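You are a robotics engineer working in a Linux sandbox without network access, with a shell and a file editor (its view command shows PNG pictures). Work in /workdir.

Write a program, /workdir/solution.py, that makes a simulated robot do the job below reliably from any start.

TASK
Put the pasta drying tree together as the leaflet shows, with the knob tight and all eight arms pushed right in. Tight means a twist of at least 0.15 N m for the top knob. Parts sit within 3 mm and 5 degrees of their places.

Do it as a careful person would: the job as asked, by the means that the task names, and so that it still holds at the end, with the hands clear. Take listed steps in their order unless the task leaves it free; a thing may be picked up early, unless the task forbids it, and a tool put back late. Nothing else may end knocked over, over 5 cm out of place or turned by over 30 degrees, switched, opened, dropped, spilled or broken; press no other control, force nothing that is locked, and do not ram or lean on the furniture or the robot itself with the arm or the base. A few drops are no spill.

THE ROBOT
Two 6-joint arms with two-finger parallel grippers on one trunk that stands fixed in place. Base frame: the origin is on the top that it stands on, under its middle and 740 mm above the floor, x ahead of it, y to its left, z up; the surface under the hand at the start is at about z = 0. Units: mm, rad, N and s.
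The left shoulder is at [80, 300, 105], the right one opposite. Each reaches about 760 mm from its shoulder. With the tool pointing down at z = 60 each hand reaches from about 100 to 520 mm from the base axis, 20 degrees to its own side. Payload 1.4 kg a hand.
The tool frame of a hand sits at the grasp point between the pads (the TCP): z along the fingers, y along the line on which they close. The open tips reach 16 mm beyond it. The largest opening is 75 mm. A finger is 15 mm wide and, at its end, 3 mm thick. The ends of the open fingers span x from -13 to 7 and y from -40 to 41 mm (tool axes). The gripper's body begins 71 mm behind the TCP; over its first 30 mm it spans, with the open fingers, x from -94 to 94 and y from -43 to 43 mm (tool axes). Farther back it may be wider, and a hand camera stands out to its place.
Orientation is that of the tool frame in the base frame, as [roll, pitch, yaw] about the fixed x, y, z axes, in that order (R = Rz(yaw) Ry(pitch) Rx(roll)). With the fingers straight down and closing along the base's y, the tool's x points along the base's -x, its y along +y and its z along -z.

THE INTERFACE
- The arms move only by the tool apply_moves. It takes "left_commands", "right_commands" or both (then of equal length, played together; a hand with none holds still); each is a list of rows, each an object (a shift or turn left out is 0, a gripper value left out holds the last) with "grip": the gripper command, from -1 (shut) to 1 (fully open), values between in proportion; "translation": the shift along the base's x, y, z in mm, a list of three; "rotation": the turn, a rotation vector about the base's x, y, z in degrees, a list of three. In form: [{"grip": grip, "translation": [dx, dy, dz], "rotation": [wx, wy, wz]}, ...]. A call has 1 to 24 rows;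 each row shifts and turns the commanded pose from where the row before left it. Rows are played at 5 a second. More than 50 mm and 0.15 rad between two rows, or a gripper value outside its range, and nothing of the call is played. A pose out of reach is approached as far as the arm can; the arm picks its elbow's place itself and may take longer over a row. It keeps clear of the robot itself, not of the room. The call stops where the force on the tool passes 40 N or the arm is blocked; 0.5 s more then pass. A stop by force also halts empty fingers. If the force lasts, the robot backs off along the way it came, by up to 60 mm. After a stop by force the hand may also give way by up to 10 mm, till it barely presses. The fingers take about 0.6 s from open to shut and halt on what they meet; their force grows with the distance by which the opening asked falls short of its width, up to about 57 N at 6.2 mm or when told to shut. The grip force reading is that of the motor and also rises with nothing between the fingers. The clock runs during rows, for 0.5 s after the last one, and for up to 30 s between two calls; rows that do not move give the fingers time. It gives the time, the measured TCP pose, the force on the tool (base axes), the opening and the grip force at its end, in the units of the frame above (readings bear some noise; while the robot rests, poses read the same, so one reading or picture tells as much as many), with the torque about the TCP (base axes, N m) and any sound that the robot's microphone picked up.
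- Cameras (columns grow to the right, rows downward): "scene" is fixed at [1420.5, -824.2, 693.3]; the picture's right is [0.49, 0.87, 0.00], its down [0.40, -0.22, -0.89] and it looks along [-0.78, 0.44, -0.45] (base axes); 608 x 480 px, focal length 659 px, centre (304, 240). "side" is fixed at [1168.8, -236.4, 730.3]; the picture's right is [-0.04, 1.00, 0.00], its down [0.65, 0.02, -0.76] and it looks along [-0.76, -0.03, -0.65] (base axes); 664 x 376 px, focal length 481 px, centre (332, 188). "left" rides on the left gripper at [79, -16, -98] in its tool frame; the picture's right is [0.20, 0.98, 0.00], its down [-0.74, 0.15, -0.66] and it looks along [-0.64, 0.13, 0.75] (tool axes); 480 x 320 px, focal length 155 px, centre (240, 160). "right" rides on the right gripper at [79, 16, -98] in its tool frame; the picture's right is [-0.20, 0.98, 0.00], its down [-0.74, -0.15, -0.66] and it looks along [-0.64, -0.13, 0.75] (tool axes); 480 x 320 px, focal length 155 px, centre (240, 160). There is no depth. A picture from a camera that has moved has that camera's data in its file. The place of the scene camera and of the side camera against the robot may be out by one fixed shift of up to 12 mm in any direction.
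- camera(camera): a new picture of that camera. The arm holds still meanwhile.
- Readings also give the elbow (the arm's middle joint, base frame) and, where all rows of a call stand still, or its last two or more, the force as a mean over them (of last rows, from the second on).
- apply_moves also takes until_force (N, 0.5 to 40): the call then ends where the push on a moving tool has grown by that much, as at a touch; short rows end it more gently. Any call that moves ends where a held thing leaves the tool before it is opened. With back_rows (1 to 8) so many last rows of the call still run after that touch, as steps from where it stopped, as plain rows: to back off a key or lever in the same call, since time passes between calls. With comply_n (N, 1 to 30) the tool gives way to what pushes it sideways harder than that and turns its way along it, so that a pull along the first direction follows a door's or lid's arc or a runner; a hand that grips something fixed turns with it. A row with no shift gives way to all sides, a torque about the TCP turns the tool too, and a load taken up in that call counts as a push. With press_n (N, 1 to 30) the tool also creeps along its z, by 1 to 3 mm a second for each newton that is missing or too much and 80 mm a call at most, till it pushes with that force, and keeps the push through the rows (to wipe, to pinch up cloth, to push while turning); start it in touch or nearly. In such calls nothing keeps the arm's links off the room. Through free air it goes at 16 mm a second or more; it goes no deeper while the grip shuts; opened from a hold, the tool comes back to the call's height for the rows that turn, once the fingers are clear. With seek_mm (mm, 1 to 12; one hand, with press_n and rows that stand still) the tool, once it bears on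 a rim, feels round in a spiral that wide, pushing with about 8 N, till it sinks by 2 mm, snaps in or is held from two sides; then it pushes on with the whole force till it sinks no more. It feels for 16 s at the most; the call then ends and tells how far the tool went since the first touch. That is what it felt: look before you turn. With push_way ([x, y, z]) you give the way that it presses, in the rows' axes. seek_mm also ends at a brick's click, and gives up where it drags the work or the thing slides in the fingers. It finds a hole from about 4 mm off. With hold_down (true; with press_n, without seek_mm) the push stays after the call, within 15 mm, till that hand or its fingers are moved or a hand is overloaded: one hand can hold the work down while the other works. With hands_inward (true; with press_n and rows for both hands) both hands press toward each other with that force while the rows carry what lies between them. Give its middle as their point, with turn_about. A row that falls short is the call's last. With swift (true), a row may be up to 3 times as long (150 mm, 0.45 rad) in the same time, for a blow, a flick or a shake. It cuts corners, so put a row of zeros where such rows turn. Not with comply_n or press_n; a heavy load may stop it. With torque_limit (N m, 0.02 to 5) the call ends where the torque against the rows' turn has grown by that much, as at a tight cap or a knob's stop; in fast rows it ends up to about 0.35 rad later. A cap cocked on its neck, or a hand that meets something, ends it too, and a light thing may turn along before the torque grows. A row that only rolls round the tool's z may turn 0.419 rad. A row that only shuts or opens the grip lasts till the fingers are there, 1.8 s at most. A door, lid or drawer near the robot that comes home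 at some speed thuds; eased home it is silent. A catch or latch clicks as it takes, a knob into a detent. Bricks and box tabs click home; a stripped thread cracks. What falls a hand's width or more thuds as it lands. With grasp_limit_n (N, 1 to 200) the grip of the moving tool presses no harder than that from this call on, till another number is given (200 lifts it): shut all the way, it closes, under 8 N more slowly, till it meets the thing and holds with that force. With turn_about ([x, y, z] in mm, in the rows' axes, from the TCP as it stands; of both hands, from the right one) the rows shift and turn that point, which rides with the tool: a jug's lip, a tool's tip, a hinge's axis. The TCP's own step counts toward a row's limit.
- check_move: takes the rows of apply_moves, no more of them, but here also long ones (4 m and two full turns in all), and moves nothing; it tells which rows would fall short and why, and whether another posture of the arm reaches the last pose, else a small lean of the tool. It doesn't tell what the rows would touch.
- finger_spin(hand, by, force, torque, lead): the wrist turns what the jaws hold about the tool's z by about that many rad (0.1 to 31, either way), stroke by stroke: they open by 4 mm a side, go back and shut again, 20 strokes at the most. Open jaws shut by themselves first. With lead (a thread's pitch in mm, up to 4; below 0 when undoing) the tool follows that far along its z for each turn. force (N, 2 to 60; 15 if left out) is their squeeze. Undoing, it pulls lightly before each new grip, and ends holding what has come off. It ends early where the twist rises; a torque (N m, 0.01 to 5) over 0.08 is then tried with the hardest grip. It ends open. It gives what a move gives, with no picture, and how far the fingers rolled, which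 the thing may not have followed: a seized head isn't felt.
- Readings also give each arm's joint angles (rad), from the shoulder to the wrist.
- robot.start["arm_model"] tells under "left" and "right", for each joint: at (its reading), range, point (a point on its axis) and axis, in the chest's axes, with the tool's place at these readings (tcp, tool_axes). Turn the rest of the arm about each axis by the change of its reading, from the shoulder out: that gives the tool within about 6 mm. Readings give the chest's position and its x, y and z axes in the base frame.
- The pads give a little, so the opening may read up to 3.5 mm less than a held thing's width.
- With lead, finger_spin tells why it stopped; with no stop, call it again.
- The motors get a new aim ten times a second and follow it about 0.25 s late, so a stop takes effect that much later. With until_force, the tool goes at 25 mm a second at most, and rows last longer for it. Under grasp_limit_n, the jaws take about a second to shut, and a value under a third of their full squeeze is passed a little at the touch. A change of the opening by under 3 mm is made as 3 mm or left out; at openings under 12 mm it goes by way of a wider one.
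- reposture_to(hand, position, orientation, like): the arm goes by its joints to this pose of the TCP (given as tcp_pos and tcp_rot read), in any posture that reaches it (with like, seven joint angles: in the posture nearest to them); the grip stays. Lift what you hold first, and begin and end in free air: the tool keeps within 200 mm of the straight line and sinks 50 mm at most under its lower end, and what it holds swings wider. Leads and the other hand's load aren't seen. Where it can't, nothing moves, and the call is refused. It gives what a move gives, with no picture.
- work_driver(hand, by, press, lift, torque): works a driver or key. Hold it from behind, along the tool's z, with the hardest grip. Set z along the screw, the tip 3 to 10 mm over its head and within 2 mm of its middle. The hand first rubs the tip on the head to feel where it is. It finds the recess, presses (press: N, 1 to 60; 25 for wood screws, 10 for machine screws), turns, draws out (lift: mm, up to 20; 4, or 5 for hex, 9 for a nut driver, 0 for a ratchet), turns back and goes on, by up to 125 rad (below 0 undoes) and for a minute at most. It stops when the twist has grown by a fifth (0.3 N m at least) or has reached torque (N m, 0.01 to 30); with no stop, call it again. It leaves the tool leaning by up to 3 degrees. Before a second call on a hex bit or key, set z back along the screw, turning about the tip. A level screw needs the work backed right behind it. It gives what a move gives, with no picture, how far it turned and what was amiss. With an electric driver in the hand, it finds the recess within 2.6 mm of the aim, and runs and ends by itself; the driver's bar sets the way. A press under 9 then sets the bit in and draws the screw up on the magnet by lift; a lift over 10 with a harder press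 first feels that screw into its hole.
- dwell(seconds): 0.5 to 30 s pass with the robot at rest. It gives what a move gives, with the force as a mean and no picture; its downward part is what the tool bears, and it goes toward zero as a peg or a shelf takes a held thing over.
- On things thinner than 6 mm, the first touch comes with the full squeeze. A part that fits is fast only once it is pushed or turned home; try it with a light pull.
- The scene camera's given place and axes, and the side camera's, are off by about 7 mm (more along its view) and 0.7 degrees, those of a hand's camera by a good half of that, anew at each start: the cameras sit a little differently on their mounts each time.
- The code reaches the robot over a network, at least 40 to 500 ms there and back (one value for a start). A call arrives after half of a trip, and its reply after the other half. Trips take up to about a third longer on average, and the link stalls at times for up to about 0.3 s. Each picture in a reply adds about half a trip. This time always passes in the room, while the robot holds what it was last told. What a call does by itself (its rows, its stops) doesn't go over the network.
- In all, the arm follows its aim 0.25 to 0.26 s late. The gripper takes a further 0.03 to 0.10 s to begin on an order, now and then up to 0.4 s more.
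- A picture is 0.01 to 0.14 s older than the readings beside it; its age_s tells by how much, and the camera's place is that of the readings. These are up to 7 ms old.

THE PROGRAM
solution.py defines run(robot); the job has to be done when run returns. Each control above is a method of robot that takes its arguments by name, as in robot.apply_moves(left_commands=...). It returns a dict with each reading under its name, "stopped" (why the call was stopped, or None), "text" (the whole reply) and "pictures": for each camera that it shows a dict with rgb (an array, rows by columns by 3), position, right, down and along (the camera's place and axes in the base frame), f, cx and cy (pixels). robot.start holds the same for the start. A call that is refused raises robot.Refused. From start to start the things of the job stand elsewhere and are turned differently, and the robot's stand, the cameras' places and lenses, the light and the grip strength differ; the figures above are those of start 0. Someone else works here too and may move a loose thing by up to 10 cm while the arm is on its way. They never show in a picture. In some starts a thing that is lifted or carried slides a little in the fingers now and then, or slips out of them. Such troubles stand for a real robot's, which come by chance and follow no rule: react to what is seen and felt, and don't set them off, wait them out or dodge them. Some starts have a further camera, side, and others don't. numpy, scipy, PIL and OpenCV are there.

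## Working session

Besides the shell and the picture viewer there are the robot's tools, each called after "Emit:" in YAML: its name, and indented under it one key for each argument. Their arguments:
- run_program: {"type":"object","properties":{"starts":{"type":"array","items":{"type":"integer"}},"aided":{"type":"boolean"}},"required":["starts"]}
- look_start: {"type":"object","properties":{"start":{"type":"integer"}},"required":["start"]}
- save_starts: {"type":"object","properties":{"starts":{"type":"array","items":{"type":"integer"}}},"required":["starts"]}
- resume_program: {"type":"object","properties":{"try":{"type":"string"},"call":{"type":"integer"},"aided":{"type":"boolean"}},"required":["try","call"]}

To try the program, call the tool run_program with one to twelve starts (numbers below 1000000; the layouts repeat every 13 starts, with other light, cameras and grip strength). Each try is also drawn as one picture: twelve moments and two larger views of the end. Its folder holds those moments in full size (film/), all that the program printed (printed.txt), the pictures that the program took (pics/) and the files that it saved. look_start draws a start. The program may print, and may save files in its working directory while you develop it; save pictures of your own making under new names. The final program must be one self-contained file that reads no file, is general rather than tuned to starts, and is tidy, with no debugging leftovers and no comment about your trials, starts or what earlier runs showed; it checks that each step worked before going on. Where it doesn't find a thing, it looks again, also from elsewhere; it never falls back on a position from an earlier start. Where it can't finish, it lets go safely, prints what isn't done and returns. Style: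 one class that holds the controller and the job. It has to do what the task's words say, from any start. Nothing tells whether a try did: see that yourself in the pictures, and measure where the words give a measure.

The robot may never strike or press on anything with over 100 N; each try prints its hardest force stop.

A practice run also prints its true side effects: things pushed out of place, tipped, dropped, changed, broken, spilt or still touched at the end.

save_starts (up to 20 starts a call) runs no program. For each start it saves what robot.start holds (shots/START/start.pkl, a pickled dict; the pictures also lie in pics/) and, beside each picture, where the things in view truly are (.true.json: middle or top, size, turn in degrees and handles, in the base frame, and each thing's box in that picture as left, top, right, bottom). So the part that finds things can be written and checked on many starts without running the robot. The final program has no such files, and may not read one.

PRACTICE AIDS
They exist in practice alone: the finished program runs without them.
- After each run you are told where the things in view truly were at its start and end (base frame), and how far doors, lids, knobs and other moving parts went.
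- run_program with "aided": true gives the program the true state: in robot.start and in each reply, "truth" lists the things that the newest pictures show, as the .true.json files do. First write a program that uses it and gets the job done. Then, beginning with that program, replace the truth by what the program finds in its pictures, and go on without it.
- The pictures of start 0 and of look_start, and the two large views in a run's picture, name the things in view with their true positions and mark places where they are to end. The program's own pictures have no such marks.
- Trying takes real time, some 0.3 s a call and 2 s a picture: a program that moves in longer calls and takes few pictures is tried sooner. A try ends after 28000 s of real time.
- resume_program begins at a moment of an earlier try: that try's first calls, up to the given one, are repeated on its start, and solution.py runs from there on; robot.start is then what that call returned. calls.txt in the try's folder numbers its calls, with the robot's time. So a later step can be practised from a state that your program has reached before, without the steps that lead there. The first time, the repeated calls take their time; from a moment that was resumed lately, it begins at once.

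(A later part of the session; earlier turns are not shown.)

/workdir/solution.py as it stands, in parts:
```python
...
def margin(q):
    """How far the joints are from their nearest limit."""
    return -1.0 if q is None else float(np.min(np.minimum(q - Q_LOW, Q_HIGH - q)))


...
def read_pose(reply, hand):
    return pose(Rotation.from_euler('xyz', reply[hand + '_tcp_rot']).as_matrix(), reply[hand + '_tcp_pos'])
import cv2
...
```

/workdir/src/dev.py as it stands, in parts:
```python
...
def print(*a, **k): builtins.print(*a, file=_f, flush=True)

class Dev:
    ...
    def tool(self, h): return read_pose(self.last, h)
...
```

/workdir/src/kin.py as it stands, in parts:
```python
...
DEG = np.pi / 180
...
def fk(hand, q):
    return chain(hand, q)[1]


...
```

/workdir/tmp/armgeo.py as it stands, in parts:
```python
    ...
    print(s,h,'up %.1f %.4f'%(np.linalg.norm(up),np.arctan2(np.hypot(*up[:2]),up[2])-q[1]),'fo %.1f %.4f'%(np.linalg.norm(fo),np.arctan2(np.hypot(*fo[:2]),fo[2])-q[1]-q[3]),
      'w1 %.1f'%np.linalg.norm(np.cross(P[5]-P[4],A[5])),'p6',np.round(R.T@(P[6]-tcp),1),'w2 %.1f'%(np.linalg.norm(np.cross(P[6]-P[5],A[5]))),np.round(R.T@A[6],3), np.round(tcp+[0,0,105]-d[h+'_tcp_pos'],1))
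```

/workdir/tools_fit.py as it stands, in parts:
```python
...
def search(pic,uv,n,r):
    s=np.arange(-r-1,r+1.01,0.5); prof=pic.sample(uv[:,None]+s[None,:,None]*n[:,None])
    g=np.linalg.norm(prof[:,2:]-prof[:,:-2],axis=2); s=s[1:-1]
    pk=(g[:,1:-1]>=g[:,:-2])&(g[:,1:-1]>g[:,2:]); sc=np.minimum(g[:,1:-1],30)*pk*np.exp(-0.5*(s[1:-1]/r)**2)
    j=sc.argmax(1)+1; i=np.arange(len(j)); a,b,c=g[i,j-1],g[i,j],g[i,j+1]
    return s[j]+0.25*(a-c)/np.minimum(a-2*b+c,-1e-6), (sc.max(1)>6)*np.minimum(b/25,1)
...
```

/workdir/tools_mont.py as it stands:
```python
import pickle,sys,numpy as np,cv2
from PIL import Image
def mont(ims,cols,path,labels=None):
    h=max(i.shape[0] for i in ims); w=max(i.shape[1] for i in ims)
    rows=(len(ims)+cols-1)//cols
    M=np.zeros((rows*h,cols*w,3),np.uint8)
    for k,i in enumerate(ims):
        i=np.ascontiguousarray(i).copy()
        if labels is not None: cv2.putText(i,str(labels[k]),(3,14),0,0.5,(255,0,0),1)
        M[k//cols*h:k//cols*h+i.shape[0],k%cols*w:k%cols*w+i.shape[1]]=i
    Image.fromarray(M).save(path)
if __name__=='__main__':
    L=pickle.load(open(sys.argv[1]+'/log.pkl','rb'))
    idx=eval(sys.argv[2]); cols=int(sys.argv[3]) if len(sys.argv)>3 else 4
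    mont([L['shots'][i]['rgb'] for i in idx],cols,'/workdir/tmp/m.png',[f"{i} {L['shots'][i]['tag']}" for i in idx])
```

Emit:
run_program:
  starts: [1]

```text
start 1: the program ran to its end; ended at 384 s after 225 calls; force stops 0; side effects: none; picture: runs/008_start1/film.png
truly, at the start (base frame, mm): lower cross foot middle [453.0, -194.0, 15.0], turned -29.0 degrees; upper cross foot middle [218.0, 49.0, 15.0], turned -135.0 degrees; pasta tree post middle [546.0, -340.0, 14.0], turned 134.0 degrees; pale hub middle [341.0, -339.0, 13.0], turned -82.0 degrees; drying arm middle [675.0, -442.0, 18.0], turned 168.0 degrees; drying arm middle [644.0, -435.0, 18.0], turned 168.0 degrees; drying arm middle [613.0, -429.0, 18.0], turned 168.0 degrees; drying arm middle [581.0, -422.0, 18.0], turned 168.0 degrees; dark hub middle [563.0, -647.0, 13.0], turned -68.0 degrees; drying arm middle [144.0, 76.0, 18.0], turned 137.0 degrees; drying arm middle [121.0, 98.0, 18.0], turned 137.0 degrees; drying arm middle [98.0, 120.0, 18.0], turned 137.0 degrees; drying arm middle [74.0, 142.0, 18.0], turned 137.0 degrees; spacer collar middle [271.0, -99.0, 15.0], turned -134.0 degrees; top knob middle [1.0, 196.0, 18.0], turned 59.0 degrees; dowel rest middle [629.0, -432.0, 8.0], turned -102.0 degrees
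truly, at the end (base frame, mm): lower cross foot middle [453.0, -194.0, 15.0], turned -29.0 degrees; upper cross foot middle [218.0, 49.0, 15.0], turned -135.0 degrees; pasta tree post middle [546.0, -340.0, 14.0], turned 134.0 degrees; pale hub middle [341.0, -339.0, 13.0], turned -82.0 degrees; drying arm middle [675.0, -442.0, 18.0], turned 168.0 degrees; drying arm middle [644.0, -435.0, 18.0], turned 168.0 degrees; drying arm middle [613.0, -429.0, 18.0], turned 168.0 degrees; drying arm middle [581.0, -422.0, 18.0], turned 168.0 degrees; dark hub middle [563.0, -647.0, 13.0], turned -68.0 degrees; drying arm middle [144.0, 76.0, 18.0], turned 137.0 degrees; drying arm middle [121.0, 98.0, 18.0], turned 137.0 degrees; drying arm middle [98.0, 120.0, 18.0], turned 137.0 degrees; drying arm middle [74.0, 142.0, 18.0], turned 137.0 degrees; spacer collar middle [271.0, -99.0, 15.0], turned -134.0 degrees; top knob middle [1.0, 196.0, 18.0], turned 59.0 degrees; dowel rest middle [110.0, 108.0, 8.0], turned -133.0 degrees
```

```bash
cd /workdir && cat runs/008_start1/log.txt | head; cat > tmp/a6.py <<'EOF'
import pickle,sys,numpy as np
exec(open('/workdir/src/kin.py').read())
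np.set_printoptions(precision=2,suppress=True,linewidth=200)
D=pickle.load(open('/workdir/runs/008_start1/dyn.pkl','rb'))
blk=-1;B={}
for h,tag,t,qc,q,F,M in D:
    if tag=='arrive': blk+=1
    B.setdefault((blk,h,tag[:7] if tag[:5]!='press' else 'press'),[]).append((qc,q,F,M))
for k,v in B.items():
    lag=np.array([a-b for a,b,_,_ in v])/DEG
    if k[2]=='ramp':
        if k[0] in (0,3):
            for qc,q,F,M in v: print('  ramp',(qc-v[0][0])/DEG,(q-v[0][1])/DEG,(qc-q)/DEG)
    elif k[2]=='press':
        for qc,q,F,M in v: print('  press',fk(k[1],qc)[:3,3],fk(k[1],q)[:3,3],(qc-q)/DEG,F,M)
    else: print(k,lag.mean(0),lag.std(0))
EOF
./py tmp/a6.py
```

```text
(0, 'right', 'arrive') [ 0.11 -0.57  0.94 -1.08 -1.01 -0.49] [0. 0. 0. 0. 0. 0.]
(0, 'right', 'step') [ 0.04 -0.22 -0.04 -0.12 -0.15 -0.02] [0.34 0.56 0.61 0.92 0.51 0.4 ]
(0, 'right', 'dither0') [-0.12 -0.21 -0.04 -0.24 -0.22 -0.12] [0.11 0.01 0.21 0.08 0.1  0.01]
(0, 'right', 'dither1') [-0.14 -0.07 -0.21 -0.   -0.1  -0.  ] [0.02 0.12 0.06 0.08 0.08 0.04]
(0, 'right', 'dither2') [-0.04 -0.06 -0.37  0.25 -0.03 -0.06] [0.02 0.04 0.14 0.16 0.13 0.12]
  ramp [0. 0. 0. 0. 0. 0.] [0. 0. 0. 0. 0. 0.] [ 0.03  0.35 -0.59  0.49  0.37  0.  ]
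  ramp [ 0.3  0.3 -0.3  0.3  0.3  0.3] [ 0.29  0.19 -0.08  0.06  0.54  0.11] [ 0.04  0.45 -0.81  0.72  0.13  0.19]
  ramp [ 0.5  0.5 -0.5  0.5  0.5  0.5] [ 0.28  0.21 -0.09  0.06  0.53  0.11] [ 0.25  0.63 -1.    0.93  0.34  0.4 ]
  ramp [ 0.7  0.7 -0.7  0.7  0.7  0.7] [ 0.36  0.33 -0.13  0.1   0.64  0.57] [ 0.37  0.71 -1.15  1.09  0.43  0.14]
  ramp [ 0.9  0.9 -0.9  0.9  0.9  0.9] [ 0.38  0.8  -0.09  0.16  0.54  0.58] [ 0.55  0.44 -1.39  1.23  0.73  0.33]
  ramp [ 1.1  1.1 -1.1  1.1  1.1  1.1] [ 0.73  1.06 -0.27  0.28  0.81  0.66] [ 0.4   0.39 -1.42  1.3   0.66  0.45]
  ramp [ 1.3  1.3 -1.3  1.3  1.3  1.3] [ 1.03  1.06 -0.37  0.33  1.37  0.94] [ 0.3   0.58 -1.52  1.46  0.3   0.37]
  ramp [ 1.5  1.5 -1.5  1.5  1.5  1.5] [ 0.99  1.56 -0.8   0.78  1.22  0.91] [ 0.54  0.29 -1.29  1.2   0.65  0.6 ]
  ramp [ 1.7  1.7 -1.7  1.7  1.7  1.7] [ 1.3   1.54 -0.84  0.86  1.46  1.47] [ 0.43  0.51 -1.45  1.32  0.61  0.24]
  ramp [ 1.2  1.2 -1.2  1.2  1.2  1.2] [ 1.35  1.56 -0.98  1.06  1.52  1.43] [-0.12 -0.01 -0.81  0.63  0.05 -0.22]
  ramp [ 0.7  0.7 -0.7  0.7  0.7  0.7] [ 1.18  1.64 -1.08  1.1   1.48  1.39] [-0.45 -0.59 -0.21  0.09 -0.41 -0.69]
  ramp [ 0.3  0.3 -0.3  0.3  0.3  0.3] [ 1.01  1.26 -1.06  1.11  1.53  1.08] [-0.69 -0.62  0.17 -0.32 -0.86 -0.78]
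  ramp [ 0.1  0.1 -0.1  0.1  0.1  0.1] [ 0.62  1.24 -0.94  1.    1.24  0.78] [-0.5  -0.8   0.25 -0.42 -0.77 -0.67]
  ramp [-0.1 -0.1  0.1 -0.1 -0.1 -0.1] [ 0.62  0.99 -1.06  0.96  1.26  0.51] [-0.69 -0.74  0.58 -0.58 -0.99 -0.61]
  ramp [-0.3 -0.3  0.3 -0.3 -0.3 -0.3] [ 0.54  1.   -1.07  0.99  1.28  0.42] [-0.82 -0.95  0.78 -0.81 -1.21 -0.72]
  ramp [-0.5 -0.5  0.5 -0.5 -0.5 -0.5] [ 0.43  0.96 -1.02  0.92  1.15  0.27] [-0.9  -1.11  0.93 -0.94 -1.28 -0.77]
  ramp [-0.7 -0.7  0.7 -0.7 -0.7 -0.7] [ 0.02  0.25 -0.23  0.22  0.67  0.13] [-0.7  -0.6   0.35 -0.43 -1.   -0.82]
  ramp [-0.9 -0.9  0.9 -0.9 -0.9 -0.9] [-0.02  0.26 -0.24  0.25  0.59  0.06] [-0.85 -0.81  0.56 -0.66 -1.12 -0.95]
  ramp [-1.1 -1.1  1.1 -1.1 -1.1 -1.1] [-0.21  0.06 -0.17  0.19  0.62 -0.24] [-0.87 -0.82  0.69 -0.81 -1.35 -0.85]
(1, 'right', 'arrive') [ 0.29  0.33 -1.11  0.85  0.9  -0.34] [0. 0. 0. 0. 0. 0.]
(1, 'right', 'step') [-0.19 -0.26 -0.19  0.21 -0.03 -0.13] [0.43 0.66 0.68 0.48 0.64 0.44]
(1, 'right', 'dither0') [-0.23 -0.4   0.03  0.1  -0.17 -0.29] [0.1  0.11 0.12 0.11 0.06 0.  ]
(1, 'right', 'dither1') [-0.21 -0.11 -0.26  0.2  -0.1  -0.13] [0.02 0.07 0.11 0.04 0.06 0.05]
(1, 'right', 'dither2') [-0.2  -0.08 -0.22  0.07 -0.16 -0.24] [0.12 0.06 0.02 0.09 0.07 0.04]
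  press [ 280. -250.   40.] [ 282.1 -249.9   45.3] [ 0.22  0.73  0.66 -0.58  0.21  0.11] [ 0.72 -0.93  2.14] [0.04 0.04 0.03]
  press [ 280. -250.   25.] [ 281.5 -250.    29.8] [ 0.21  0.9   0.37 -0.47  0.21  0.11] [ 0.3  -0.94  1.76] [-0.01  0.02  0.03]
  press [ 280. -250.   18.] [ 281.9 -250.    23.1] [ 0.23  0.88  0.47 -0.55  0.21  0.13] [ 0.23 -0.56  1.56] [-0.02  0.05  0.02]
  press [ 280. -250.   14.] [ 282.3 -249.6   18.7] [ 0.17  0.76  0.5  -0.46  0.21  0.06] [ 0.49 -0.55  1.97] [0.   0.05 0.02]
  press [ 280. -250.   10.] [ 282.  -249.6   15.6] [ 0.16  0.82  0.64 -0.78  0.21  0.05] [ 0.53 -0.88  4.33] [ 0.06  0.03 -0.03]
  press [ 280. -250.    5.] [ 282.  -249.6   15.1] [ 0.07  1.44  1.14 -1.78  0.09  0.07] [ 1.25 -0.41  9.33] [0.02 0.09 0.03]
  press [ 280. -250.    0.] [ 282.  -249.6   14.9] [ 0.07  2.    1.75 -2.95  0.09  0.07] [ 1.61 -0.44 13.54] [ 0.03  0.14 -0.05]
  press [ 280. -250.   -5.] [ 282.  -249.6   14.7] [ 0.07  2.64  2.3  -4.08  0.09  0.07] [ 1.85 -0.57 17.14] [-0.01  0.14 -0.01]
  press [ 280. -250.  -10.] [ 282.2 -249.6   14.4] [ 0.08  3.14  2.96 -5.3   0.09  0.08] [ 1.94 -0.58 21.86] [0.   0.17 0.03]
  press [ 280. -250.  -15.] [ 281.4 -249.9   14. ] [ 0.1   3.72  3.49 -6.63  0.09  0.11] [ 1.39 -0.6  26.2 ] [-0.04  0.18  0.04]
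  press [ 280. -250.   -5.] [ 282.1 -249.6   15. ] [ 0.07  2.6   2.41 -4.21  0.09  0.08] [ 1.52 -0.54 18.37] [0.02 0.15 0.03]
  press [ 280. -250.    5.] [ 282.1 -249.6   15.3] [ 0.07  1.44  1.19 -1.83  0.09  0.08] [ 0.96 -0.63  9.98] [ 0.04  0.08 -0.02]
  press [ 280. -250.   20.] [ 278.4 -250.5   16.7] [ 0.08 -0.09 -0.75  0.73  0.09  0.09] [-0.73 -0.56 -0.91] [-0.01  0.    0.04]
  press [ 280. -250.   60.] [ 275.6 -251.4   53.5] [ 0.14 -0.47 -1.27  0.65  0.09  0.15] [-0.4  -0.88 -2.28] [ 0.01 -0.03  0.02]
(2, 'left', 'arrive') [-0.35 -0.43  0.44 -1.01 -0.77 -0.48] [0. 0. 0. 0. 0. 0.]
(2, 'left', 'step') [-0.05 -0.18 -0.21 -0.19 -0.06  0.08] [0.31 0.59 0.71 0.77 0.57 0.49]
(2, 'left', 'dither0') [-0.04 -0.17 -0.1  -0.55 -0.26 -0.02] [0.06 0.03 0.22 0.04 0.15 0.16]
(2, 'left', 'dither1') [-0.03  0.12 -0.4   0.04 -0.    0.04] [0.06 0.02 0.04 0.06 0.06 0.02]
(2, 'left', 'dither2') [-0.06  0.07 -0.33  0.02  0.01  0.02] [0.04 0.04 0.1  0.08 0.08 0.02]
(3, 'left', 'arrive') [ 0.22  0.76  0.07  1.02  0.55 -0.51] [0. 0. 0. 0. 0. 0.]
(3, 'left', 'step') [-0.06  0.14  0.04  0.2   0.04 -0.01] [0.3  0.54 0.52 0.53 0.39 0.54]
(3, 'left', 'dither0') [-0.15 -0.2   0.16 -0.11 -0.1  -0.09] [0.06 0.13 0.13 0.07 0.02 0.07]
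(3, 'left', 'dither1') [ 0.06 -0.03 -0.3   0.16 -0.01 -0.08] [0.07 0.08 0.06 0.1  0.08 0.04]
(3, 'left', 'dither2') [ 0.02  0.06 -0.22  0.06 -0.08 -0.08] [0.04 0.08 0.11 0.02 0.02 0.04]
  ramp [0. 0. 0. 0. 0. 0.] [0. 0. 0. 0. 0. 0.] [ 0.28  0.28 -0.41  0.36  0.2   0.2 ]
  ramp [ 0.3  0.3 -0.3  0.3  0.3  0.3] [ 0.15  0.07 -0.07  0.06  0.16  0.03] [ 0.43  0.52 -0.64  0.6   0.34  0.47]
  ramp [ 0.5  0.5 -0.5  0.5  0.5  0.5] [ 0.42  0.05 -0.11  0.06  0.14  0.13] [ 0.36  0.73 -0.8   0.8   0.56  0.57]
  ramp [ 0.7  0.7 -0.7  0.7  0.7  0.7] [ 0.43  0.31 -0.23  0.38  0.1   0.01] [ 0.55  0.67 -0.87  0.68  0.8   0.89]
  ramp [ 0.9  0.9 -0.9  0.9  0.9  0.9] [ 0.89  0.6  -0.52  0.58  0.58  0.73] [ 0.29  0.59 -0.79  0.69  0.52  0.37]
  ramp [ 1.1  1.1 -1.1  1.1  1.1  1.1] [ 0.89  0.59 -0.54  0.6   0.58  0.73] [ 0.49  0.79 -0.97  0.86  0.72  0.57]
  ramp [ 1.3  1.3 -1.3  1.3  1.3  1.3] [ 1.05  0.87 -0.67  0.84  0.69  0.76] [ 0.53  0.72 -1.04  0.82  0.8   0.74]
  ramp [ 1.5  1.5 -1.5  1.5  1.5  1.5] [ 1.29  1.02 -0.94  1.11  1.11  1.1 ] [ 0.49  0.77 -0.97  0.76  0.59  0.6 ]
  ramp [ 1.7  1.7 -1.7  1.7  1.7  1.7] [ 1.36  1.03 -0.98  1.13  1.11  1.18] [ 0.62  0.95 -1.13  0.93  0.79  0.73]
  ramp [ 1.2  1.2 -1.2  1.2  1.2  1.2] [ 1.4   1.   -0.96  1.1   1.22  1.22] [ 0.08  0.49 -0.65  0.46  0.18  0.18]
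  ramp [ 0.7  0.7 -0.7  0.7  0.7  0.7] [ 1.13  0.98 -0.96  1.06  1.06  1.12] [-0.15  0.   -0.15  0.   -0.16 -0.22]
  ramp [ 0.3  0.3 -0.3  0.3  0.3  0.3] [ 0.71  0.88 -0.94  1.03  1.01  1.05] [-0.13 -0.3   0.23 -0.37 -0.51 -0.55]
  ramp [ 0.1  0.1 -0.1  0.1  0.1  0.1] [ 0.66  0.96 -1.    1.11  0.9   0.77] [-0.28 -0.58  0.49 -0.64 -0.6  -0.47]
  ramp [-0.1 -0.1  0.1 -0.1 -0.1 -0.1] [ 0.67  0.96 -0.99  1.11  0.9   0.72] [-0.49 -0.78  0.68 -0.84 -0.8  -0.62]
  ramp [-0.3 -0.3  0.3 -0.3 -0.3 -0.3] [ 0.4   0.89 -0.88  0.68  0.53  0.76] [-0.42 -0.9   0.78 -0.61 -0.63 -0.86]
  ramp [-0.5 -0.5  0.5 -0.5 -0.5 -0.5] [ 0.32  0.91 -0.89  0.65  0.5   0.46] [-0.54 -1.13  0.98 -0.79 -0.8  -0.75]
  ramp [-0.7 -0.7  0.7 -0.7 -0.7 -0.7] [-0.01  0.79 -0.62  0.29  0.08 -0.14] [-0.41 -1.2   0.91 -0.63 -0.58 -0.36]
  ramp [-0.9 -0.9  0.9 -0.9 -0.9 -0.9] [-0.47  0.46 -0.47  0.18 -0.27 -0.36] [-0.15 -1.08  0.96 -0.72 -0.43 -0.34]
  ramp [-1.1 -1.1  1.1 -1.1 -1.1 -1.1] [-0.53  0.51 -0.52  0.24 -0.38 -0.42] [-0.29 -1.32  1.21 -0.97 -0.52 -0.48]
```

```bash
cd /workdir
./py - <<'EOF'
import pickle
for r in ('006_start4','005_start4','004_start4'):
    L=pickle.load(open(f'/workdir/runs/{r}/log.pkl','rb'))
    print(r,[(i,s['cam'][0],s['tag'],round(s['reading'][s['cam']+'_gripper_width']) if s['cam'] in('left','right') else '') for i,s in enumerate(L['shots'])][:40])
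EOF
./py tools_mont.py runs/005_start4 "[0,5,12,20,33,47]" 3
```

```text
006_start4 [(0, 'r', 'own', 75), (1, 'r', 'own', 45), (2, 'r', 'own', 19), (3, 'r', 'own', 0), (4, 'l', 'own', 75), (5, 'l', 'own', 45), (6, 'l', 'own', 19), (7, 'l', 'own', 0), (8, 'l', 'other', 75), (9, 'l', 'other', 75), (10, 's', '', ''), (11, 's', '', ''), (12, 'l', 'other', 75), (13, 'l', 'other', 75), (14, 's', '', ''), (15, 's', '', '')]
005_start4 [(0, 'r', 'a', 75), (1, 'r', 'a', 75), (2, 'r', 'a', 75), (3, 'r', 'a', 75), (4, 'r', 'rev', 75), (5, 'r', 'rev', 75), (6, 'r', 'set', 75), (7, 'r', 'a', 75), (8, 'r', 'a', 75), (9, 'r', 'a', 75), (10, 'r', 'a', 75), (11, 'r', 'rev', 75), (12, 'r', 'rev', 75), (13, 'r', 'set', 75), (14, 'r', 'a', 75), (15, 'r', 'a', 75), (16, 'r', 'a', 75), (17, 'r', 'a', 75), (18, 'r', 'rev', 75), (19, 'r', 'rev', 75), (20, 'r', 'set', 75), (21, 'r', 'a', 75), (22, 'r', 'a', 75), (23, 'r', 'a', 75), (24, 'r', 'a', 75), (25, 'r', 'rev', 75), (26, 'r', 'rev', 75), (27, 'r', 'set', 75), (28, 'r', 'a', 75), (29, 'r', 'a', 75), (30, 'r', 'a', 75), (31, 'r', 'a', 75), (32, 'r', 'rev', 75), (33, 'r', 'rev', 75), (34, 'r', 'set', 75), (35, 'r', 'a', 75), (36, 'r', 'a', 75), (37, 'l', 'a', 75), (38, 'l', 'a', 75), (39, 'l', 'a', 75)]
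004_start4 [(0, 'r', 'lower cross foot', 75), (1, 'r', 'lower cross foot', 75), (2, 'r', 'lower cross foot', 75), (3, 'r', 'lower cross foot', 75), (4, 'r', 'lower cross foot', 75), (5, 'r', 'lower cross foot', 75), (6, 'r', 'lower cross foot', 75), (7, 'r', 'pale hub', 75), (8, 'r', 'pale hub', 75), (9, 'r', 'pale hub', 75), (10, 'r', 'pale hub', 75), (11, 'r', 'pale hub', 75), (12, 'r', 'pale hub', 75), (13, 'r', 'pale hub', 75), (14, 'r', 'pasta tree post', 75), (15, 'r', 'pasta tree post', 75), (16, 'r', 'pasta tree post', 75), (17, 'r', 'pasta tree post', 75), (18, 'r', 'pasta tree post', 75), (19, 'r', 'pasta tree post', 75), (20, 'r', 'pasta tree post', 75), (21, 'r', 'pasta tree post', 75), (22, 'r', 'pasta tree post', 75), (23, 'r', 'pasta tree post', 75), (24, 'r', 'pasta tree post', 75), (25, 'r', 'pasta tree post', 75), (26, 'r', 'pasta tree post', 75), (27, 'r', 'pasta tree post', 75), (28, 'r', 'drying arm', 75), (29, 'r', 'drying arm', 75), (30, 'r', 'drying arm', 75), (31, 'r', 'drying arm', 75), (32, 'r', 'dark hub', 75), (33, 'r', 'dark hub', 75), (34, 'r', 'dark hub', 75), (35, 'r', 'dark hub', 75), (36, 's', '', ''), (37, 's', '', ''), (38, 'l', 'top knob', 75), (39, 'l', 'top knob', 75)]
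```

View /workdir/tmp/m.png

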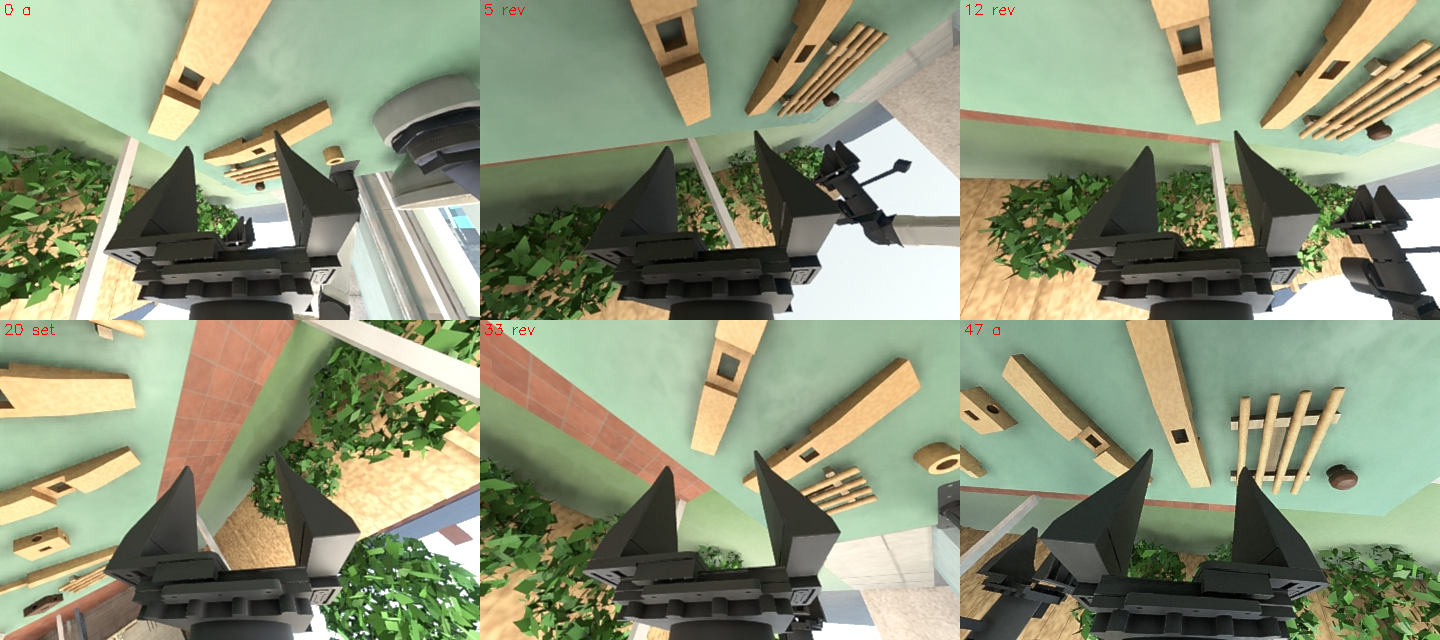

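```bash
cd /workdir && mkdir -p old && cp -r src old/src && sed -i 's#/workdir/src/#/workdir/old/src/#' tools_fit.py tmp/a4.py tmp/a5.py tmp/a6.py && rm src/e?.py src/dev.py && cat > src/kin.py <<'EOF'
"""Puts a pasta drying tree together with two arms.

A Kalman filter holds the places of all parts together with the errors of the arms and cameras, and
is corrected by matching the parts' edges in every picture. Grasps, viewpoints and paths are chosen
by trying many of them against a model of the room. Lengths are in mm, angles in rad, forces in N.
"""
import cv2
import numpy as np
from scipy import ndimage
from scipy.spatial import ConvexHull
from scipy.spatial.transform import Rotation

EX, EY, EZ = np.eye(3)
DEG = np.pi / 180
HANDS = ('left', 'right')
OTHER = {'left': 'right', 'right': 'left'}


# ---------------------------------------------------------------- poses (4 x 4, alone or in stacks)

def norm(v):
    return np.linalg.norm(v, axis=-1)


def unit(v):
    v = np.asarray(v, float)
    return v / (norm(v)[..., None] + 1e-12)


def wrap(a, period=2 * np.pi):
    return (a + period / 2) % period - period / 2


def pose(R=np.eye(3), p=(0, 0, 0)):
    R, p = np.asarray(R), np.asarray(p)
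    T = np.zeros(np.broadcast_shapes(R.shape[:-2], p.shape[:-1]) + (4, 4))
    T[..., :3, :3], T[..., :3, 3], T[..., 3, 3] = R, p, 1
    return T


def shift(x=0.0, y=0.0, z=0.0):
    return pose(p=np.stack(np.broadcast_arrays(x, y, z), -1))


def plane_turn(i, j, angle):
    T = np.tile(np.eye(4), np.shape(angle) + (1, 1))
    T[..., i, i] = T[..., j, j] = np.cos(angle)
    T[..., j, i], T[..., i, j] = np.sin(angle), -np.sin(angle)
    return T


def rx(angle):
    return plane_turn(1, 2, angle)


def ry(angle):
    return plane_turn(2, 0, angle)


def rz(angle):
    return plane_turn(0, 1, angle)


def inv(T):
    R = np.swapaxes(T[..., :3, :3], -1, -2)
    return pose(R, -(R @ T[..., :3, 3:])[..., 0])


def apply(T, points):
    return np.asarray(points, float) @ T[:3, :3].T + T[:3, 3]


def rotvec(T):
    return Rotation.from_matrix(T[..., :3, :3]).as_rotvec()


def twist(x):
    """The pose of a small move: a shift and a rotation vector."""
    return pose(Rotation.from_rotvec(x[..., 3:]).as_matrix(), x[..., :3])


def untwist(T):
    return np.concatenate([T[..., :3, 3], rotvec(T)], -1)


def adjoint(T):
    """Takes a small move from T's own frame to the outer one."""
    A = np.zeros((6, 6))
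    A[:3, :3] = A[3:, 3:] = T[:3, :3]
    A[:3, 3:] = np.cross(T[:3, 3], T[:3, :3].T).T
    return A


def moved(T, by):
    """T shifted along the outer axes."""
    return pose(T[..., :3, :3], T[..., :3, 3] + by)


def yaw_of(T):
    return np.arctan2(T[..., 1, 0] - T[..., 0, 1], T[..., 0, 0] + T[..., 1, 1])


def blend(A, B, share):
    """The poses these shares of the way from A to B."""
    return A @ twist(np.multiply.outer(share, untwist(inv(A) @ B)))


def gap(A, B):
    """Distance and angle between poses."""
    c = (np.sum(A[..., :3, :3] * B[..., :3, :3], (-1, -2)) - 1) / 2
    return norm(A[..., :3, 3] - B[..., :3, 3]), np.arccos(np.clip(c, -1, 1))


def grid(*values):
    """All combinations of the values, as one flat array for each."""
    return [g.ravel() for g in np.meshgrid(*values, indexing='ij')]


def circle(n):
    return np.arange(n) * 2 * np.pi / n


# ---------------------------------------------------------------- the arms

# Joints: azimuth, shoulder, elbow, wrist pitch, wrist yaw, roll.
BASE = {'left': np.array([60.0, 300.0, 0.0]), 'right': np.array([60.0, -300.0, 0.0])}
LINKS = np.array([(0, 0, 0), (20, 0, 105), (0, 0, 264), (-60, 0, 245), (0, 0, 74), (0, 0, 0)], float)
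AXES = (2, 1, 1, 1, 0, 2)
TOOL = np.array([44.0, 0.0, 166.3])
Q_LOW = np.array([-2.58, -1.0, 0.30, -1.535, -1.53, -2.059])
Q_HIGH = np.array([2.58, 2.05, 3.05, 1.535, 1.53, 2.059])
STIFFNESS = 1000 * np.array([80, 80, 80, 10, 10, 10.0])
MASSES = ((1, 1.4, (0, 0, 132)), (2, 1.0, (-30, 0, 122)), (3, 0.45, (0, 0, 37)), (4, 0.4, (0, 0, 0)),
          (5, 0.7, (9, 0, 71)))


def chain(hand, q, links=LINKS):
    """The frames of the six joints, and of the tool."""
    q = np.asarray(q)
    frames = [pose(p=BASE[hand])]
    for i, axis in enumerate(AXES):
        step = (rx, ry, rz)[axis](q[..., i])
        step[..., :3, 3] = links[i]
        frames.append(frames[-1] @ step)
    return frames[1:] + [frames[-1] @ pose(p=TOOL)]


def fk(hand, q):
    return chain(hand, q)[-1]


def ik(hand, T):
    """Joint angles for tool poses. Limits aren't applied; too far a pose gives a straight elbow."""
    R = T[..., :3, :3]
    wrist = T[..., :3, 3] - R @ TOOL - BASE[hand]
    azimuth = np.arctan2(wrist[..., 1], wrist[..., 0])
    L = rz(-azimuth)[..., :3, :3] @ R
    pitch = np.arctan2(L[..., 0, 2], L[..., 2, 2]) % (2 * np.pi)
    r = norm(wrist[..., :2]) - LINKS[1, 0] - LINKS[4, 2] * np.sin(pitch)
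    z = wrist[..., 2] - LINKS[1, 2] - LINKS[4, 2] * np.cos(pitch)
    upper, fore = norm(LINKS[2:4])
    bend = np.arccos(np.clip((r * r + z * z - upper ** 2 - fore ** 2) / (2 * upper * fore), -1, 1))
    shoulder = np.arctan2(r, z) - np.arctan2(fore * np.sin(bend), upper + fore * np.cos(bend))
    elbow = bend - np.arctan2(LINKS[3, 0], LINKS[3, 2])
    return np.stack([azimuth, shoulder, elbow, wrap(pitch - shoulder - elbow),
                     np.arcsin(np.clip(-L[..., 1, 2], -1, 1)), np.arctan2(L[..., 1, 0], L[..., 1, 1])], -1)


def leeway(q):
    """How far the joints are from their nearest limit."""
    return np.minimum(q - Q_LOW, Q_HIGH - q).min(-1)


def screws(frames):
    """The small move, in the base frame, that each joint makes per rad."""
    axes = np.array([F[:3, a] for F, a in zip(frames, AXES)])
    return np.vstack([np.cross([F[:3, 3] for F in frames[:6]], axes).T, axes.T])


def torques(frames, point, force, joints=6):
    """What a force at a point asks of the joints, in N mm."""
    return np.r_[force, np.cross(point, force)] @ screws(frames) * (np.arange(6) < joints)


def weight_torques(frames):
    return sum(torques(frames, apply(frames[i], at), -9.81 * mass * EZ, i + 1) for i, mass, at in MASSES)


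def read_pose(reply, hand):
    return pose(Rotation.from_euler('xyz', reply[hand + '_tcp_rot']).as_matrix(), reply[hand + '_tcp_pos'])
EOF
./py - <<'EOF'
exec(open('src/kin.py').read())
import pickle,re,collections
D=pickle.load(open('runs/006_start4/self.pkl','rb'))
print(len(D)); print(collections.Counter(re.sub(r'[-\d.]+','#',d[2])[:230] for d in D).most_common(8))
q=np.array(D[0][1]); print(np.abs(ik('right',fk('right',q))-q).max())
print([d[2] for d in D if 'body' in d[2]][:2])
EOF
cat old/src/e3.py | head -40
```

```text
500
[('every row is in reach', 276), ("right hand would fall short: row #, #, #, #, #, #, #, #, #, #, # (row #: the arm would meet the robot's body; short by # mm and # rad; another posture of the arm reaches the last pose)", 10), ("left hand would fall short: row #, #, #, #, #, #, #, #, #, #, # (row #: the arm would meet the robot's body; short by # mm and # rad; another posture of the arm reaches the last pose)", 10), ("left hand would fall short: row #, #, #, #, #, #, # (row #: the arm would meet the robot's body; short by # mm and # rad; no clear posture reaches the last pose from here; it does with the tool turned by [#, #, #] rad about the ba", 9), ("right hand would fall short: row #, #, #, #, #, #, #, #, # (row #: the arm would meet the robot's body; short by # mm and # rad; no clear posture reaches the last pose from here; it does with the tool turned by [#, #, #] rad about", 8), ("right hand would fall short: row #, #, #, #, #, #, #, #, # (row #: the arm would meet the robot's body; short by # mm and # rad; no clear posture reaches the last pose from here)", 8), ("left hand would fall short: row #, #, #, #, #, #, # (row #: the arm would meet the robot's body; short by # mm and # rad; no clear posture reaches the last pose from here)", 7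), ("left hand would fall short: row #, #, #, #, #, #, #, #, # (row #: the arm would meet the robot's body; short by # mm and # rad; no clear posture reaches the last pose from here; it does with the tool turned by [#, #, #] rad about ", 7)]
6.661338147750939e-16
["right hand would fall short: row 16, 17, 18, 19, 20, 21, 22, 23, 24 (row 16: the arm would meet the robot's body; short by 4.0 mm and 0.017 rad; no clear posture reaches the last pose from here; it does with the tool turned by [0.227, -0.122, 0.0] rad about the base axes)", "right hand would fall short: row 12, 13, 14, 15, 16, 17, 18, 19, 20, 21, 22, 23 (row 12: the arm would meet the robot's body; short by 12.0 mm and 0.052 rad; no clear posture reaches the last pose from here; it does with the tool turned by [-0.14, -0.175, -0.471] rad about the base axes)"]
def run(robot):
    d = Dev(robot)
    rng = np.random.default_rng(3)
    def check(h, Ts):
        rows = []; A = d.cmd[h]
        for T in Ts:
            rows.append({'translation': (T[:3, 3] - A[:3, 3]).tolist(), 'rotation': (rotvec(T[:3, :3] @ A[:3, :3].T) / DEG).tolist()}); A = T
        return robot.check_move(**{h + '_commands': rows})['text']
    try:
        for h in ('right', 'left'):
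            d.joint(h, aim(h, np.array([330, BASE[h][1] * 0.6, 110]), 0))
            for g in (1, 0.2, -0.5, -1):
                d.grip(h, g, 5); d.look(h, 'own'); print(h, g, d.last[h + '_gripper_width'], d.last[h + '_grasp_force'])
            d.grip(h, 1)
        M = inv(read_pose(robot.start, 'left')) @ Picture(robot.start['pictures']['left']).pose
        d.joint('left', aim('left', np.array([330, 300, 300]), 60 * DEG))
        for roll in (0, 90):
            TR = aim('right', np.array([300, -40, 135]), 85 * DEG, roll * DEG)
            d.joint('right', TR); d.settle('right', TR)
            c = apply(TR, (0, 0, -70)); best = []
            for i in range(20000):
                T = aim('left', c + [rng.uniform(-150, 150), rng.uniform(0, 250), rng.uniform(60, 200)], rng.uniform(10, 90) * DEG, rng.uniform(-110, 110) * DEG, rng.uniform(-60, 60) * DEG)
                if margin(ik('left', T)) < 0.1 or np.linalg.norm(T[:3, 3] - c) < 170 or T[2, 3] < 230: continue
                X = apply(inv(T @ M), c)
                if abs(X[0]) < 0.4 * X[2] and -0.7 < X[1] / X[2] < -0.35: best.append((-(T @ M)[2, 3] / np.linalg.norm(X) + np.linalg.norm(X) / 150, i, T))
            best.sort()
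            for _, _, T in (best[0], best[len(best) // 3]):
                d.joint('left', T); d.call('dwell', seconds=1); d.look('left', 'other')
            d.look('scene'); d.look('side')
            d.joint('left', aim('left', np.array([330, 300, 300]), 60 * DEG))
        d.joint('right', aim('right', np.array([400, -300, 300]), 60 * DEG))
        out = []
        for h in ('right', 'left'):
            q0 = ik(h, d.cmd[h]); n = 0
            while n < 250:
                if n % 2: p = BASE[h] + rz(rng.uniform(-2.4, 2.4)) @ [rng.uniform(80, 260), 0, rng.uniform(10, 300)]
                else: p = np.array([rng.uniform(-200, 150), np.sign(BASE[h][1]) * rng.uniform(-50, 180), rng.uniform(10, 200)])
                q = ik(h, aim(h, p, rng.uniform(-30, 80) * DEG, rng.uniform(-115, 115) * DEG, rng.uniform(-40, 40) * DEG))
                if margin(q) < 0.03: continue
                qs = [q0 + (q - q0) * s for s in 1 - np.linspace(1, 0, 25)[1:] ** 1.5]; n += 1
```

```bash
cd /workdir && cat > tmp/s1.py <<'EOF'
exec(open('src/kin.py').read())
import pickle,re
from scipy.optimize import least_squares
np.set_printoptions(precision=1,suppress=True,linewidth=200)
D=pickle.load(open('runs/006_start4/self.pkl','rb'))
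S=[]
for h,qs,t in D:
    qs=np.array(qs)
    m=re.search(r"\(row (\d+): the arm would meet",t)
    if m:
        k=int(m.group(1))-1; S+= [(h,qs[k],1)]+([(h,qs[k-1],0)] if k else [])
    elif 'every row' in t: S+=[(h,qs[-1],0),(h,qs[-6],0)]
y=np.array([s[2] for s in S])
def seg(P,a,b):
    d=b-a; t=np.clip(((P-a)@d)/(d@d),0,1); return norm(P-a-t[:,None]*d)
parts={'cam':None,'stalk':[(30,0,-135),(55,0,-122)],'fing':[(0,40,12),(0,-40,12),(-10,45,-20),(-10,-45,-20),(-55,50,-55),(-55,-50,-55),(0,50,-55),(0,-50,-55)],'body':[(-44,0,-90),(-44,0,-130),(-44,0,-166)]}
X=[];names=[]
for h,q,_ in S:
    F=chain(h,q); sg=1 if h=='right' else -1
    G={'cam':apply(F[6],[(87,18*sg,-107)]),'stalk':apply(F[6],parts['stalk']),'fing':apply(F[6],parts['fing']),'body':apply(F[6],parts['body']),'wm':apply(F[4],[(-70,0,0)]),'wr':apply(F[3],[(0,0,0),(0,0,40)]),'fore':apply(F[2],[(-60,0,60),(-60,0,150)])}
    O={'base':(BASE[h],BASE[h]+[0,0,80]),'sh':(F[1][:3,3],F[1][:3,3]+1e-3),'up':(F[1][:3,3],F[2][:3,3]),'fore':(apply(F[2],(-60,0,40)),apply(F[2],(-60,0,200))),'pole0':(np.array([0,0,0.]),np.array([0,0,60.])),'pole':(np.array([0,0,60.]),np.array([-100,0,700.]))}
    row=[];names=[]
    for g in G:
        for o in O:
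            if g in('wm','wr','fore','body') and o=='fore' or g=='fore' and o in('up','sh'): continue
            row.append(seg(G[g],*O[o]).min()); names.append(g+'/'+o)
    X.append(row)
X=np.array(X); thr=X[y==0].min(0)
bad=X[y==1]; cov=(bad<thr+8)
print(len(bad),'unexplained',(~cov.any(1)).sum())
for i,n in enumerate(names): print(n,'min ok',np.sort(X[y==0,i])[:3],'explains',cov[:,i].sum(),'only',(cov[:,i]&(cov.sum(1)==1)).sum())
for i in np.where(~cov.any(1))[0][:25]:
    s=[s for s in S if s[2]][i]; j=np.argsort(bad[i]-thr)[:2]; print(s[0],s[1]/DEG,fk(s[0],s[1])[:3,3],[(names[k],round((bad[i]-thr)[k])) for k in j])
EOF
./py tmp/s1.py | grep -v "explains 0"
```

```text
224 unexplained 74
cam/base min ok [77.  79.5 81. ] explains 12 only 1
cam/sh min ok [55.9 57.4 59.3] explains 20 only 9
cam/up min ok [45.3 46.2 48. ] explains 12 only 5
cam/pole0 min ok [60.1 72.4 75.5] explains 5 only 0
cam/pole min ok [21.2 24.6 24.8] explains 12 only 5
stalk/base min ok [75.6 80.4 83.7] explains 1 only 0
stalk/sh min ok [55.5 59.  61.4] explains 3 only 0
stalk/up min ok [55.5 55.5 59. ] explains 6 only 1
stalk/pole0 min ok [83.7 89.5 97.3] explains 6 only 0
stalk/pole min ok [28.3 39.  41. ] explains 5 only 0
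fing/base min ok [69.7 80.9 81. ] explains 5 only 2
fing/sh min ok [52.9 56.8 57.8] explains 11 only 0
fing/up min ok [52.9 56.8 57.8] explains 11 only 0
fing/pole0 min ok [43.2 47.2 47.6] explains 33 only 25
fing/pole min ok [ 9.4  9.9 11.5] explains 45 only 35
body/base min ok [109.5 110.3 122.3] explains 1 only 0
body/sh min ok [ 77.5  78.7 100.2] explains 1 only 0
body/up min ok [ 77.5  78.7 100.2] explains 1 only 0
body/pole0 min ok [103.  106.2 115.8] explains 10 only 4
body/pole min ok [28.1 31.1 41.8] explains 6 only 0
wm/base min ok [179.5 180.3 192.1] explains 1 only 0
wm/sh min ok [147.5 148.6 161. ] explains 1 only 0
wm/up min ok [147.5 148.6 161. ] explains 1 only 0
wm/pole0 min ok [126.2 126.7 135.9] explains 2 only 1
wm/pole min ok [29.9 36.2 37.5] explains 11 only 4
wr/base min ok [114.6 115.2 124.1] explains 1 only 0
wr/sh min ok [83.9 84.8 95. ] explains 1 only 0
wr/up min ok [83.9 84.8 90.6] explains 1 only 0
wr/pole0 min ok [145.1 159.5 160.3] explains 3 only 0
wr/pole min ok [36.1 43.4 49.9] explains 6 only 2
fore/base min ok [160.1 163.9 164.1] explains 1 only 0
fore/pole min ok [25.1 92.6 93. ] explains 1 only 0
right [ 98.9  -2.5  95.4  75.8  -0.1 -60.8] [ 53.8 -15.1 176.1] [('body/pole', 23), ('wm/pole', 34)]
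right [ 92.6 -17.  133.9   1.6 -13.   19.5] [ -8.5  70.5 152.8] [('fing/pole', 18), ('body/pole', 29)]
right [ 94.2  -8.8 132.1   2.2 -11.   21.6] [-16.   79.3 111.8] [('stalk/pole0', 13), ('stalk/pole', 23)]
right [ 83.2  -9.3 126.3  20.7 -31.2 -26.5] [ 32.   51.7 113.5] [('fing/pole', 14), ('fing/pole0', 18)]
right [ 84.5 -13.4 142.1  -0.1  -8.2 -14.2] [80.7 48.1 72.4] [('fing/pole0', 11), ('body/pole0', 26)]
right [ 94.1  -9.  127.3  59.   -0.7  27. ] [  24.1 -107.    61. ] [('body/pole0', 21), ('fing/pole0', 28)]
right [100.  -34.2 155.9   0.5  24.4 -11.2] [ 87.1 -14.5  91. ] [('fing/pole0', 10), ('fing/pole', 25)]
right [106.6 -18.4 103.   71.1  -0.4 -72.1] [ 24.7 -37.8 213.2] [('fing/pole', 11), ('wm/pole', 25)]
right [115.7 -45.2 147.6  57.7   6.  -37.8] [  42.1 -161.1   62.9] [('fing/sh', 14), ('fing/up', 14)]
right [ 48.8 -31.7 151.4  55.9  -0.7 -87.7] [ 184.1 -222.    20.2] [('fing/base', 20), ('fing/sh', 25)]
right [ 87.9  -8.7 130.5  23.2  -4.1  35.2] [34.7 27.9 72. ] [('fing/pole', 12), ('fing/pole0', 13)]
right [ 99.3   6.6 101.   54.3  11.4 -36.9] [ 62.9  45.8 119.1] [('fing/pole0', 13), ('wr/pole', 13)]
right [100.5  -5.   93.5  69.    3.8 -52.5] [ 49.1   9.8 205. ] [('body/pole', 19), ('fing/pole', 20)]
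right [ 87.3 -25.9 139.    6.2 -27.  -61. ] [ 35.5  53.8 165.8] [('fing/pole', 18), ('body/pole', 40)]
right [102.6   1.6  89.9  57.7  -0.3  33.3] [-44.   50.9 196.8] [('body/pole', 9), ('wr/pole', 12)]
right [ 96.4 -19.5 114.   52.2  -3.1 -17.7] [ 33.3 -23.5 170.1] [('fing/pole', 22), ('body/pole', 42)]
right [ 88.9 -31.  154.9   5.2  -8.5 -57.2] [77.6 -5.  72.4] [('fing/pole0', 14), ('body/pole0', 19)]
right [ 97.  -12.3 109.8  70.9   0.1 -90.1] [ 71.8 -33.6 154.9] [('fing/pole', 28), ('wm/pole', 36)]
right [ 61.9 -32.7 149.9  56.5 -40.3  16.9] [   4.9 -154.6   72.5] [('stalk/up', 16), ('fing/base', 28)]
right [ 96.1   1.2  94.6  59.6  -1.5 -85.3] [ 59.3  74.6 182.9] [('fing/pole', 24), ('body/pole', 36)]
right [ 99.2 -38.3 144.9  14.9 -15.8 -93.2] [  5.9  14.6 173.1] [('fing/pole', 9), ('fing/pole0', 30)]
right [107.9 -38.3 142.9  54.4  30.6 -17.2] [ 106.6 -132.9   96.6] [('cam/sh', 14), ('cam/up', 16)]
right [ 75.1  24.6  98.2  74.6 -10.3 102.3] [69.7 16.6 40.7] [('fing/pole0', 10), ('body/pole0', 41)]
right [ 92.2  -4.4 105.8  69.5  -2.9  29.4] [ 20.3 -49.5 136.5] [('fing/pole', 15), ('fing/pole0', 34)]
right [ 95.8 -17.5 142.8  14.7  22.  -45.4] [121.6  -1.7  78.2] [('body/pole0', 13), ('fing/pole0', 13)]
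```

```bash
cd /workdir && cat >> src/kin.py <<'EOF'


# The arm as balls (x, y, z, radius), for a finger and by the frame that carries them.
FINGER_BALLS = np.array([(x, r, z, r) for z, r, xs in (
    (14.5, 1.6, (-5, 0.5, 5.5)), (6, 2.2, (-13, -4, 5)), (-4, 3, (-21, -8, 4)), (-15, 4.2, (-31, -14, 3)),
    (-27, 6.5, (-38, -19, 1)), (-40, 9, (-49, -25, -2)), (-56, 12, (-60, -32, -5))) for x in xs])
HAND_BALLS = np.array([(x, y, -82, 15) for x in (-78, -44, -14) for y in (-35, -12, 12, 35)]
                      + [(-44, 0, z, 33) for z in (-105, -135, -165)]
                      + [(5, 4, -140, 12), (27, 8, -132, 12), (48, 12, -124, 12), (66, 15, -116, 12),
                         (85, 18, -106, 20)], float)
LINK_BALLS = {1: np.array([(0, 0, z, 48) for z in (20, 80, 140, 200, 264)], float),
              2: np.array([(-60, 0, z, 42) for z in (10, 60, 110, 160, 205, 245)], float),
              3: np.array([(0, 0, 35, 40), (-35, 0, 74, 38), (-72, 0, 74, 38)], float)}


def carry(T, balls):
    """Where balls are that these poses carry."""
    return balls[:, :3] @ np.swapaxes(T[..., :3, :3], -1, -2) + T[..., None, :3, 3]


def hand_balls(hand, opening):
    finger = FINGER_BALLS + [0, opening / 2, 0, 0]
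    return np.vstack([finger, finger * [1, -1, 1, 1], HAND_BALLS * [1, 1 if hand == 'right' else -1, 1, 1]])


def to_segment(points, a, b):
    """Distance from points (stack, n, 3) to segments (stack, 3)."""
    run, offset = (b - a)[..., None, :], points - a[..., None, :]
    share = np.clip(np.sum(offset * run, -1) / np.sum(run * run, -1), 0, 1)
    return norm(offset - share[..., None] * run)
EOF
cat > tmp/s2.py <<'EOF'
exec(open('tmp/s1.py').read().split("def seg")[0])
P=[];R=None;Fs=[]
for h,q,_ in S:
    F=chain(h,q); B=[(F[6],hand_balls(h,75)),(F[3],LINK_BALLS[3]),(F[2],LINK_BALLS[2])]
    P.append(np.vstack([carry(T,b) for T,b in B])); R=np.concatenate([b[:,3] for T,b in B]); Fs.append([BASE[h],F[1][:3,3],F[2][:3,3]])
P=np.array(P);Fs=np.array(Fs); nh=len(hand_balls('left',75))
def cl(x):
    d=[(to_segment(P,np.array([0,0,0.]),np.array([0,0,x[0]]))-R).min(1)-x[1],
       (to_segment(P,np.array([x[2],0,0.]),np.array([x[3],0,700.]))-R).min(1)-x[4],
       (to_segment(P[:,:nh],Fs[:,0],Fs[:,0]+[0,0,x[5]])-R[:nh]).min(1)-x[6],
       (to_segment(P[:,:nh],Fs[:,1],Fs[:,2])-R[:nh]).min(1)-x[7]]
    return np.array(d)
f=lambda x: np.maximum(0,(cl(x).min(0))*(2*y-1)+1)*np.where(y,1,.5)
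s=least_squares(f,[40,50,0,-50,25,60,60,40.],loss='soft_l1',f_scale=4,x_scale=5); print(s.x)
for x in (s.x,):
  c=cl(x); m=c.min(0); print('bad',np.percentile(m[y==1],[50,80,90,95,99,100]),'ok',np.percentile(m[y==0],[0,2,5,10,20]))
  for k in range(4): print(k,np.sort(m[(y==1)&(c.argmin(0)==k)])[-8:],np.sort(m[(y==0)&(c.argmin(0)==k)])[:8])
  for i in np.argsort(-m*y)[:10]: print(S[i][0],S[i][1]/DEG,fk(S[i][0],S[i][1])[:3,3],c[:,i])
EOF
./py tmp/s2.py
```

```text
[  63.2   45.    31.1 -212.4   25.7   75.1   76.3   37.1]
bad [-9.4 -2.2  1.   6.8 17.3 27.1] ok [-17.2  -7.9  -4.3   0.1   7.3]
0 [-3.4 -3.3 -3.2 -0.7  0.6  2.5 10.4 25. ] [-6.9 -5.4 -5.3 -4.8 -4.8 -3.2 -3.1 -2.4]
1 [ 5.5  5.6  5.9  6.9  8.3  9.1  9.3 27.1] [-13.4 -13.2 -12.6 -12.  -10.5 -10.4  -8.6  -8. ]
2 [ 0.2  1.1  1.6  1.7  8.1 13.3 16.9 17.5] [-17.2 -14.1 -13.6  -8.2  -8.1  -7.9  -7.8  -7.7]
3 [-4.  -2.9 -2.2 -2.  -0.7  0.1  2.8  7.9] [-10.   -9.9  -7.8  -4.4  -3.9  -2.    0.4   1. ]
left [-92.3 -11.8 132.7  67.5   3.1  60.9] [ 83.2 148.1  52.7] [38.2 27.1 34.5 50.3]
right [ 79.   10.3 125.   71.9  -8.2  31.8] [  41.  -152.6   40.7] [25.  35.3 33.7 71.3]
right [ 90.6 -28.7 142.8  61.6   1.2 -76.1] [ 104.6 -150.7   51.8] [62.  64.  17.5 33.7]
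left [100.2 -31.7 140.3  65.   -0.3 -27.2] [ 57.5 422.1  64.9] [304.  202.5  16.9  31.9]
right [ 61.9 -32.7 149.9  56.5 -40.3  16.9] [   4.9 -154.6   72.5] [74.3 81.9 13.3 29.4]
right [ 84.9   2.3 120.8  66.2  -3.8  -7.3] [  71.3 -113.6   54.9] [10.4 15.2 57.9 38.6]
left [-100.4  -23.2  135.7   43.   -14.5   -1.7] [59.6 73.1 77.2] [14.2  9.3 23.5 32.8]
right [ 97.  -12.3 109.8  70.9   0.1 -90.1] [ 71.8 -33.6 154.9] [ 58.9   9.1 150.4 150.4]
left [-102.   -31.3  145.9   16.9  -27.2   32.7] [100.4  21.7 115.5] [21.4  8.3 61.9 77.4]
left [ 38.  -30.1 158.7  55.  -65.2 -95.9] [ 64.5 471.8  43.8] [312.4 209.8   8.1  31.5]
```

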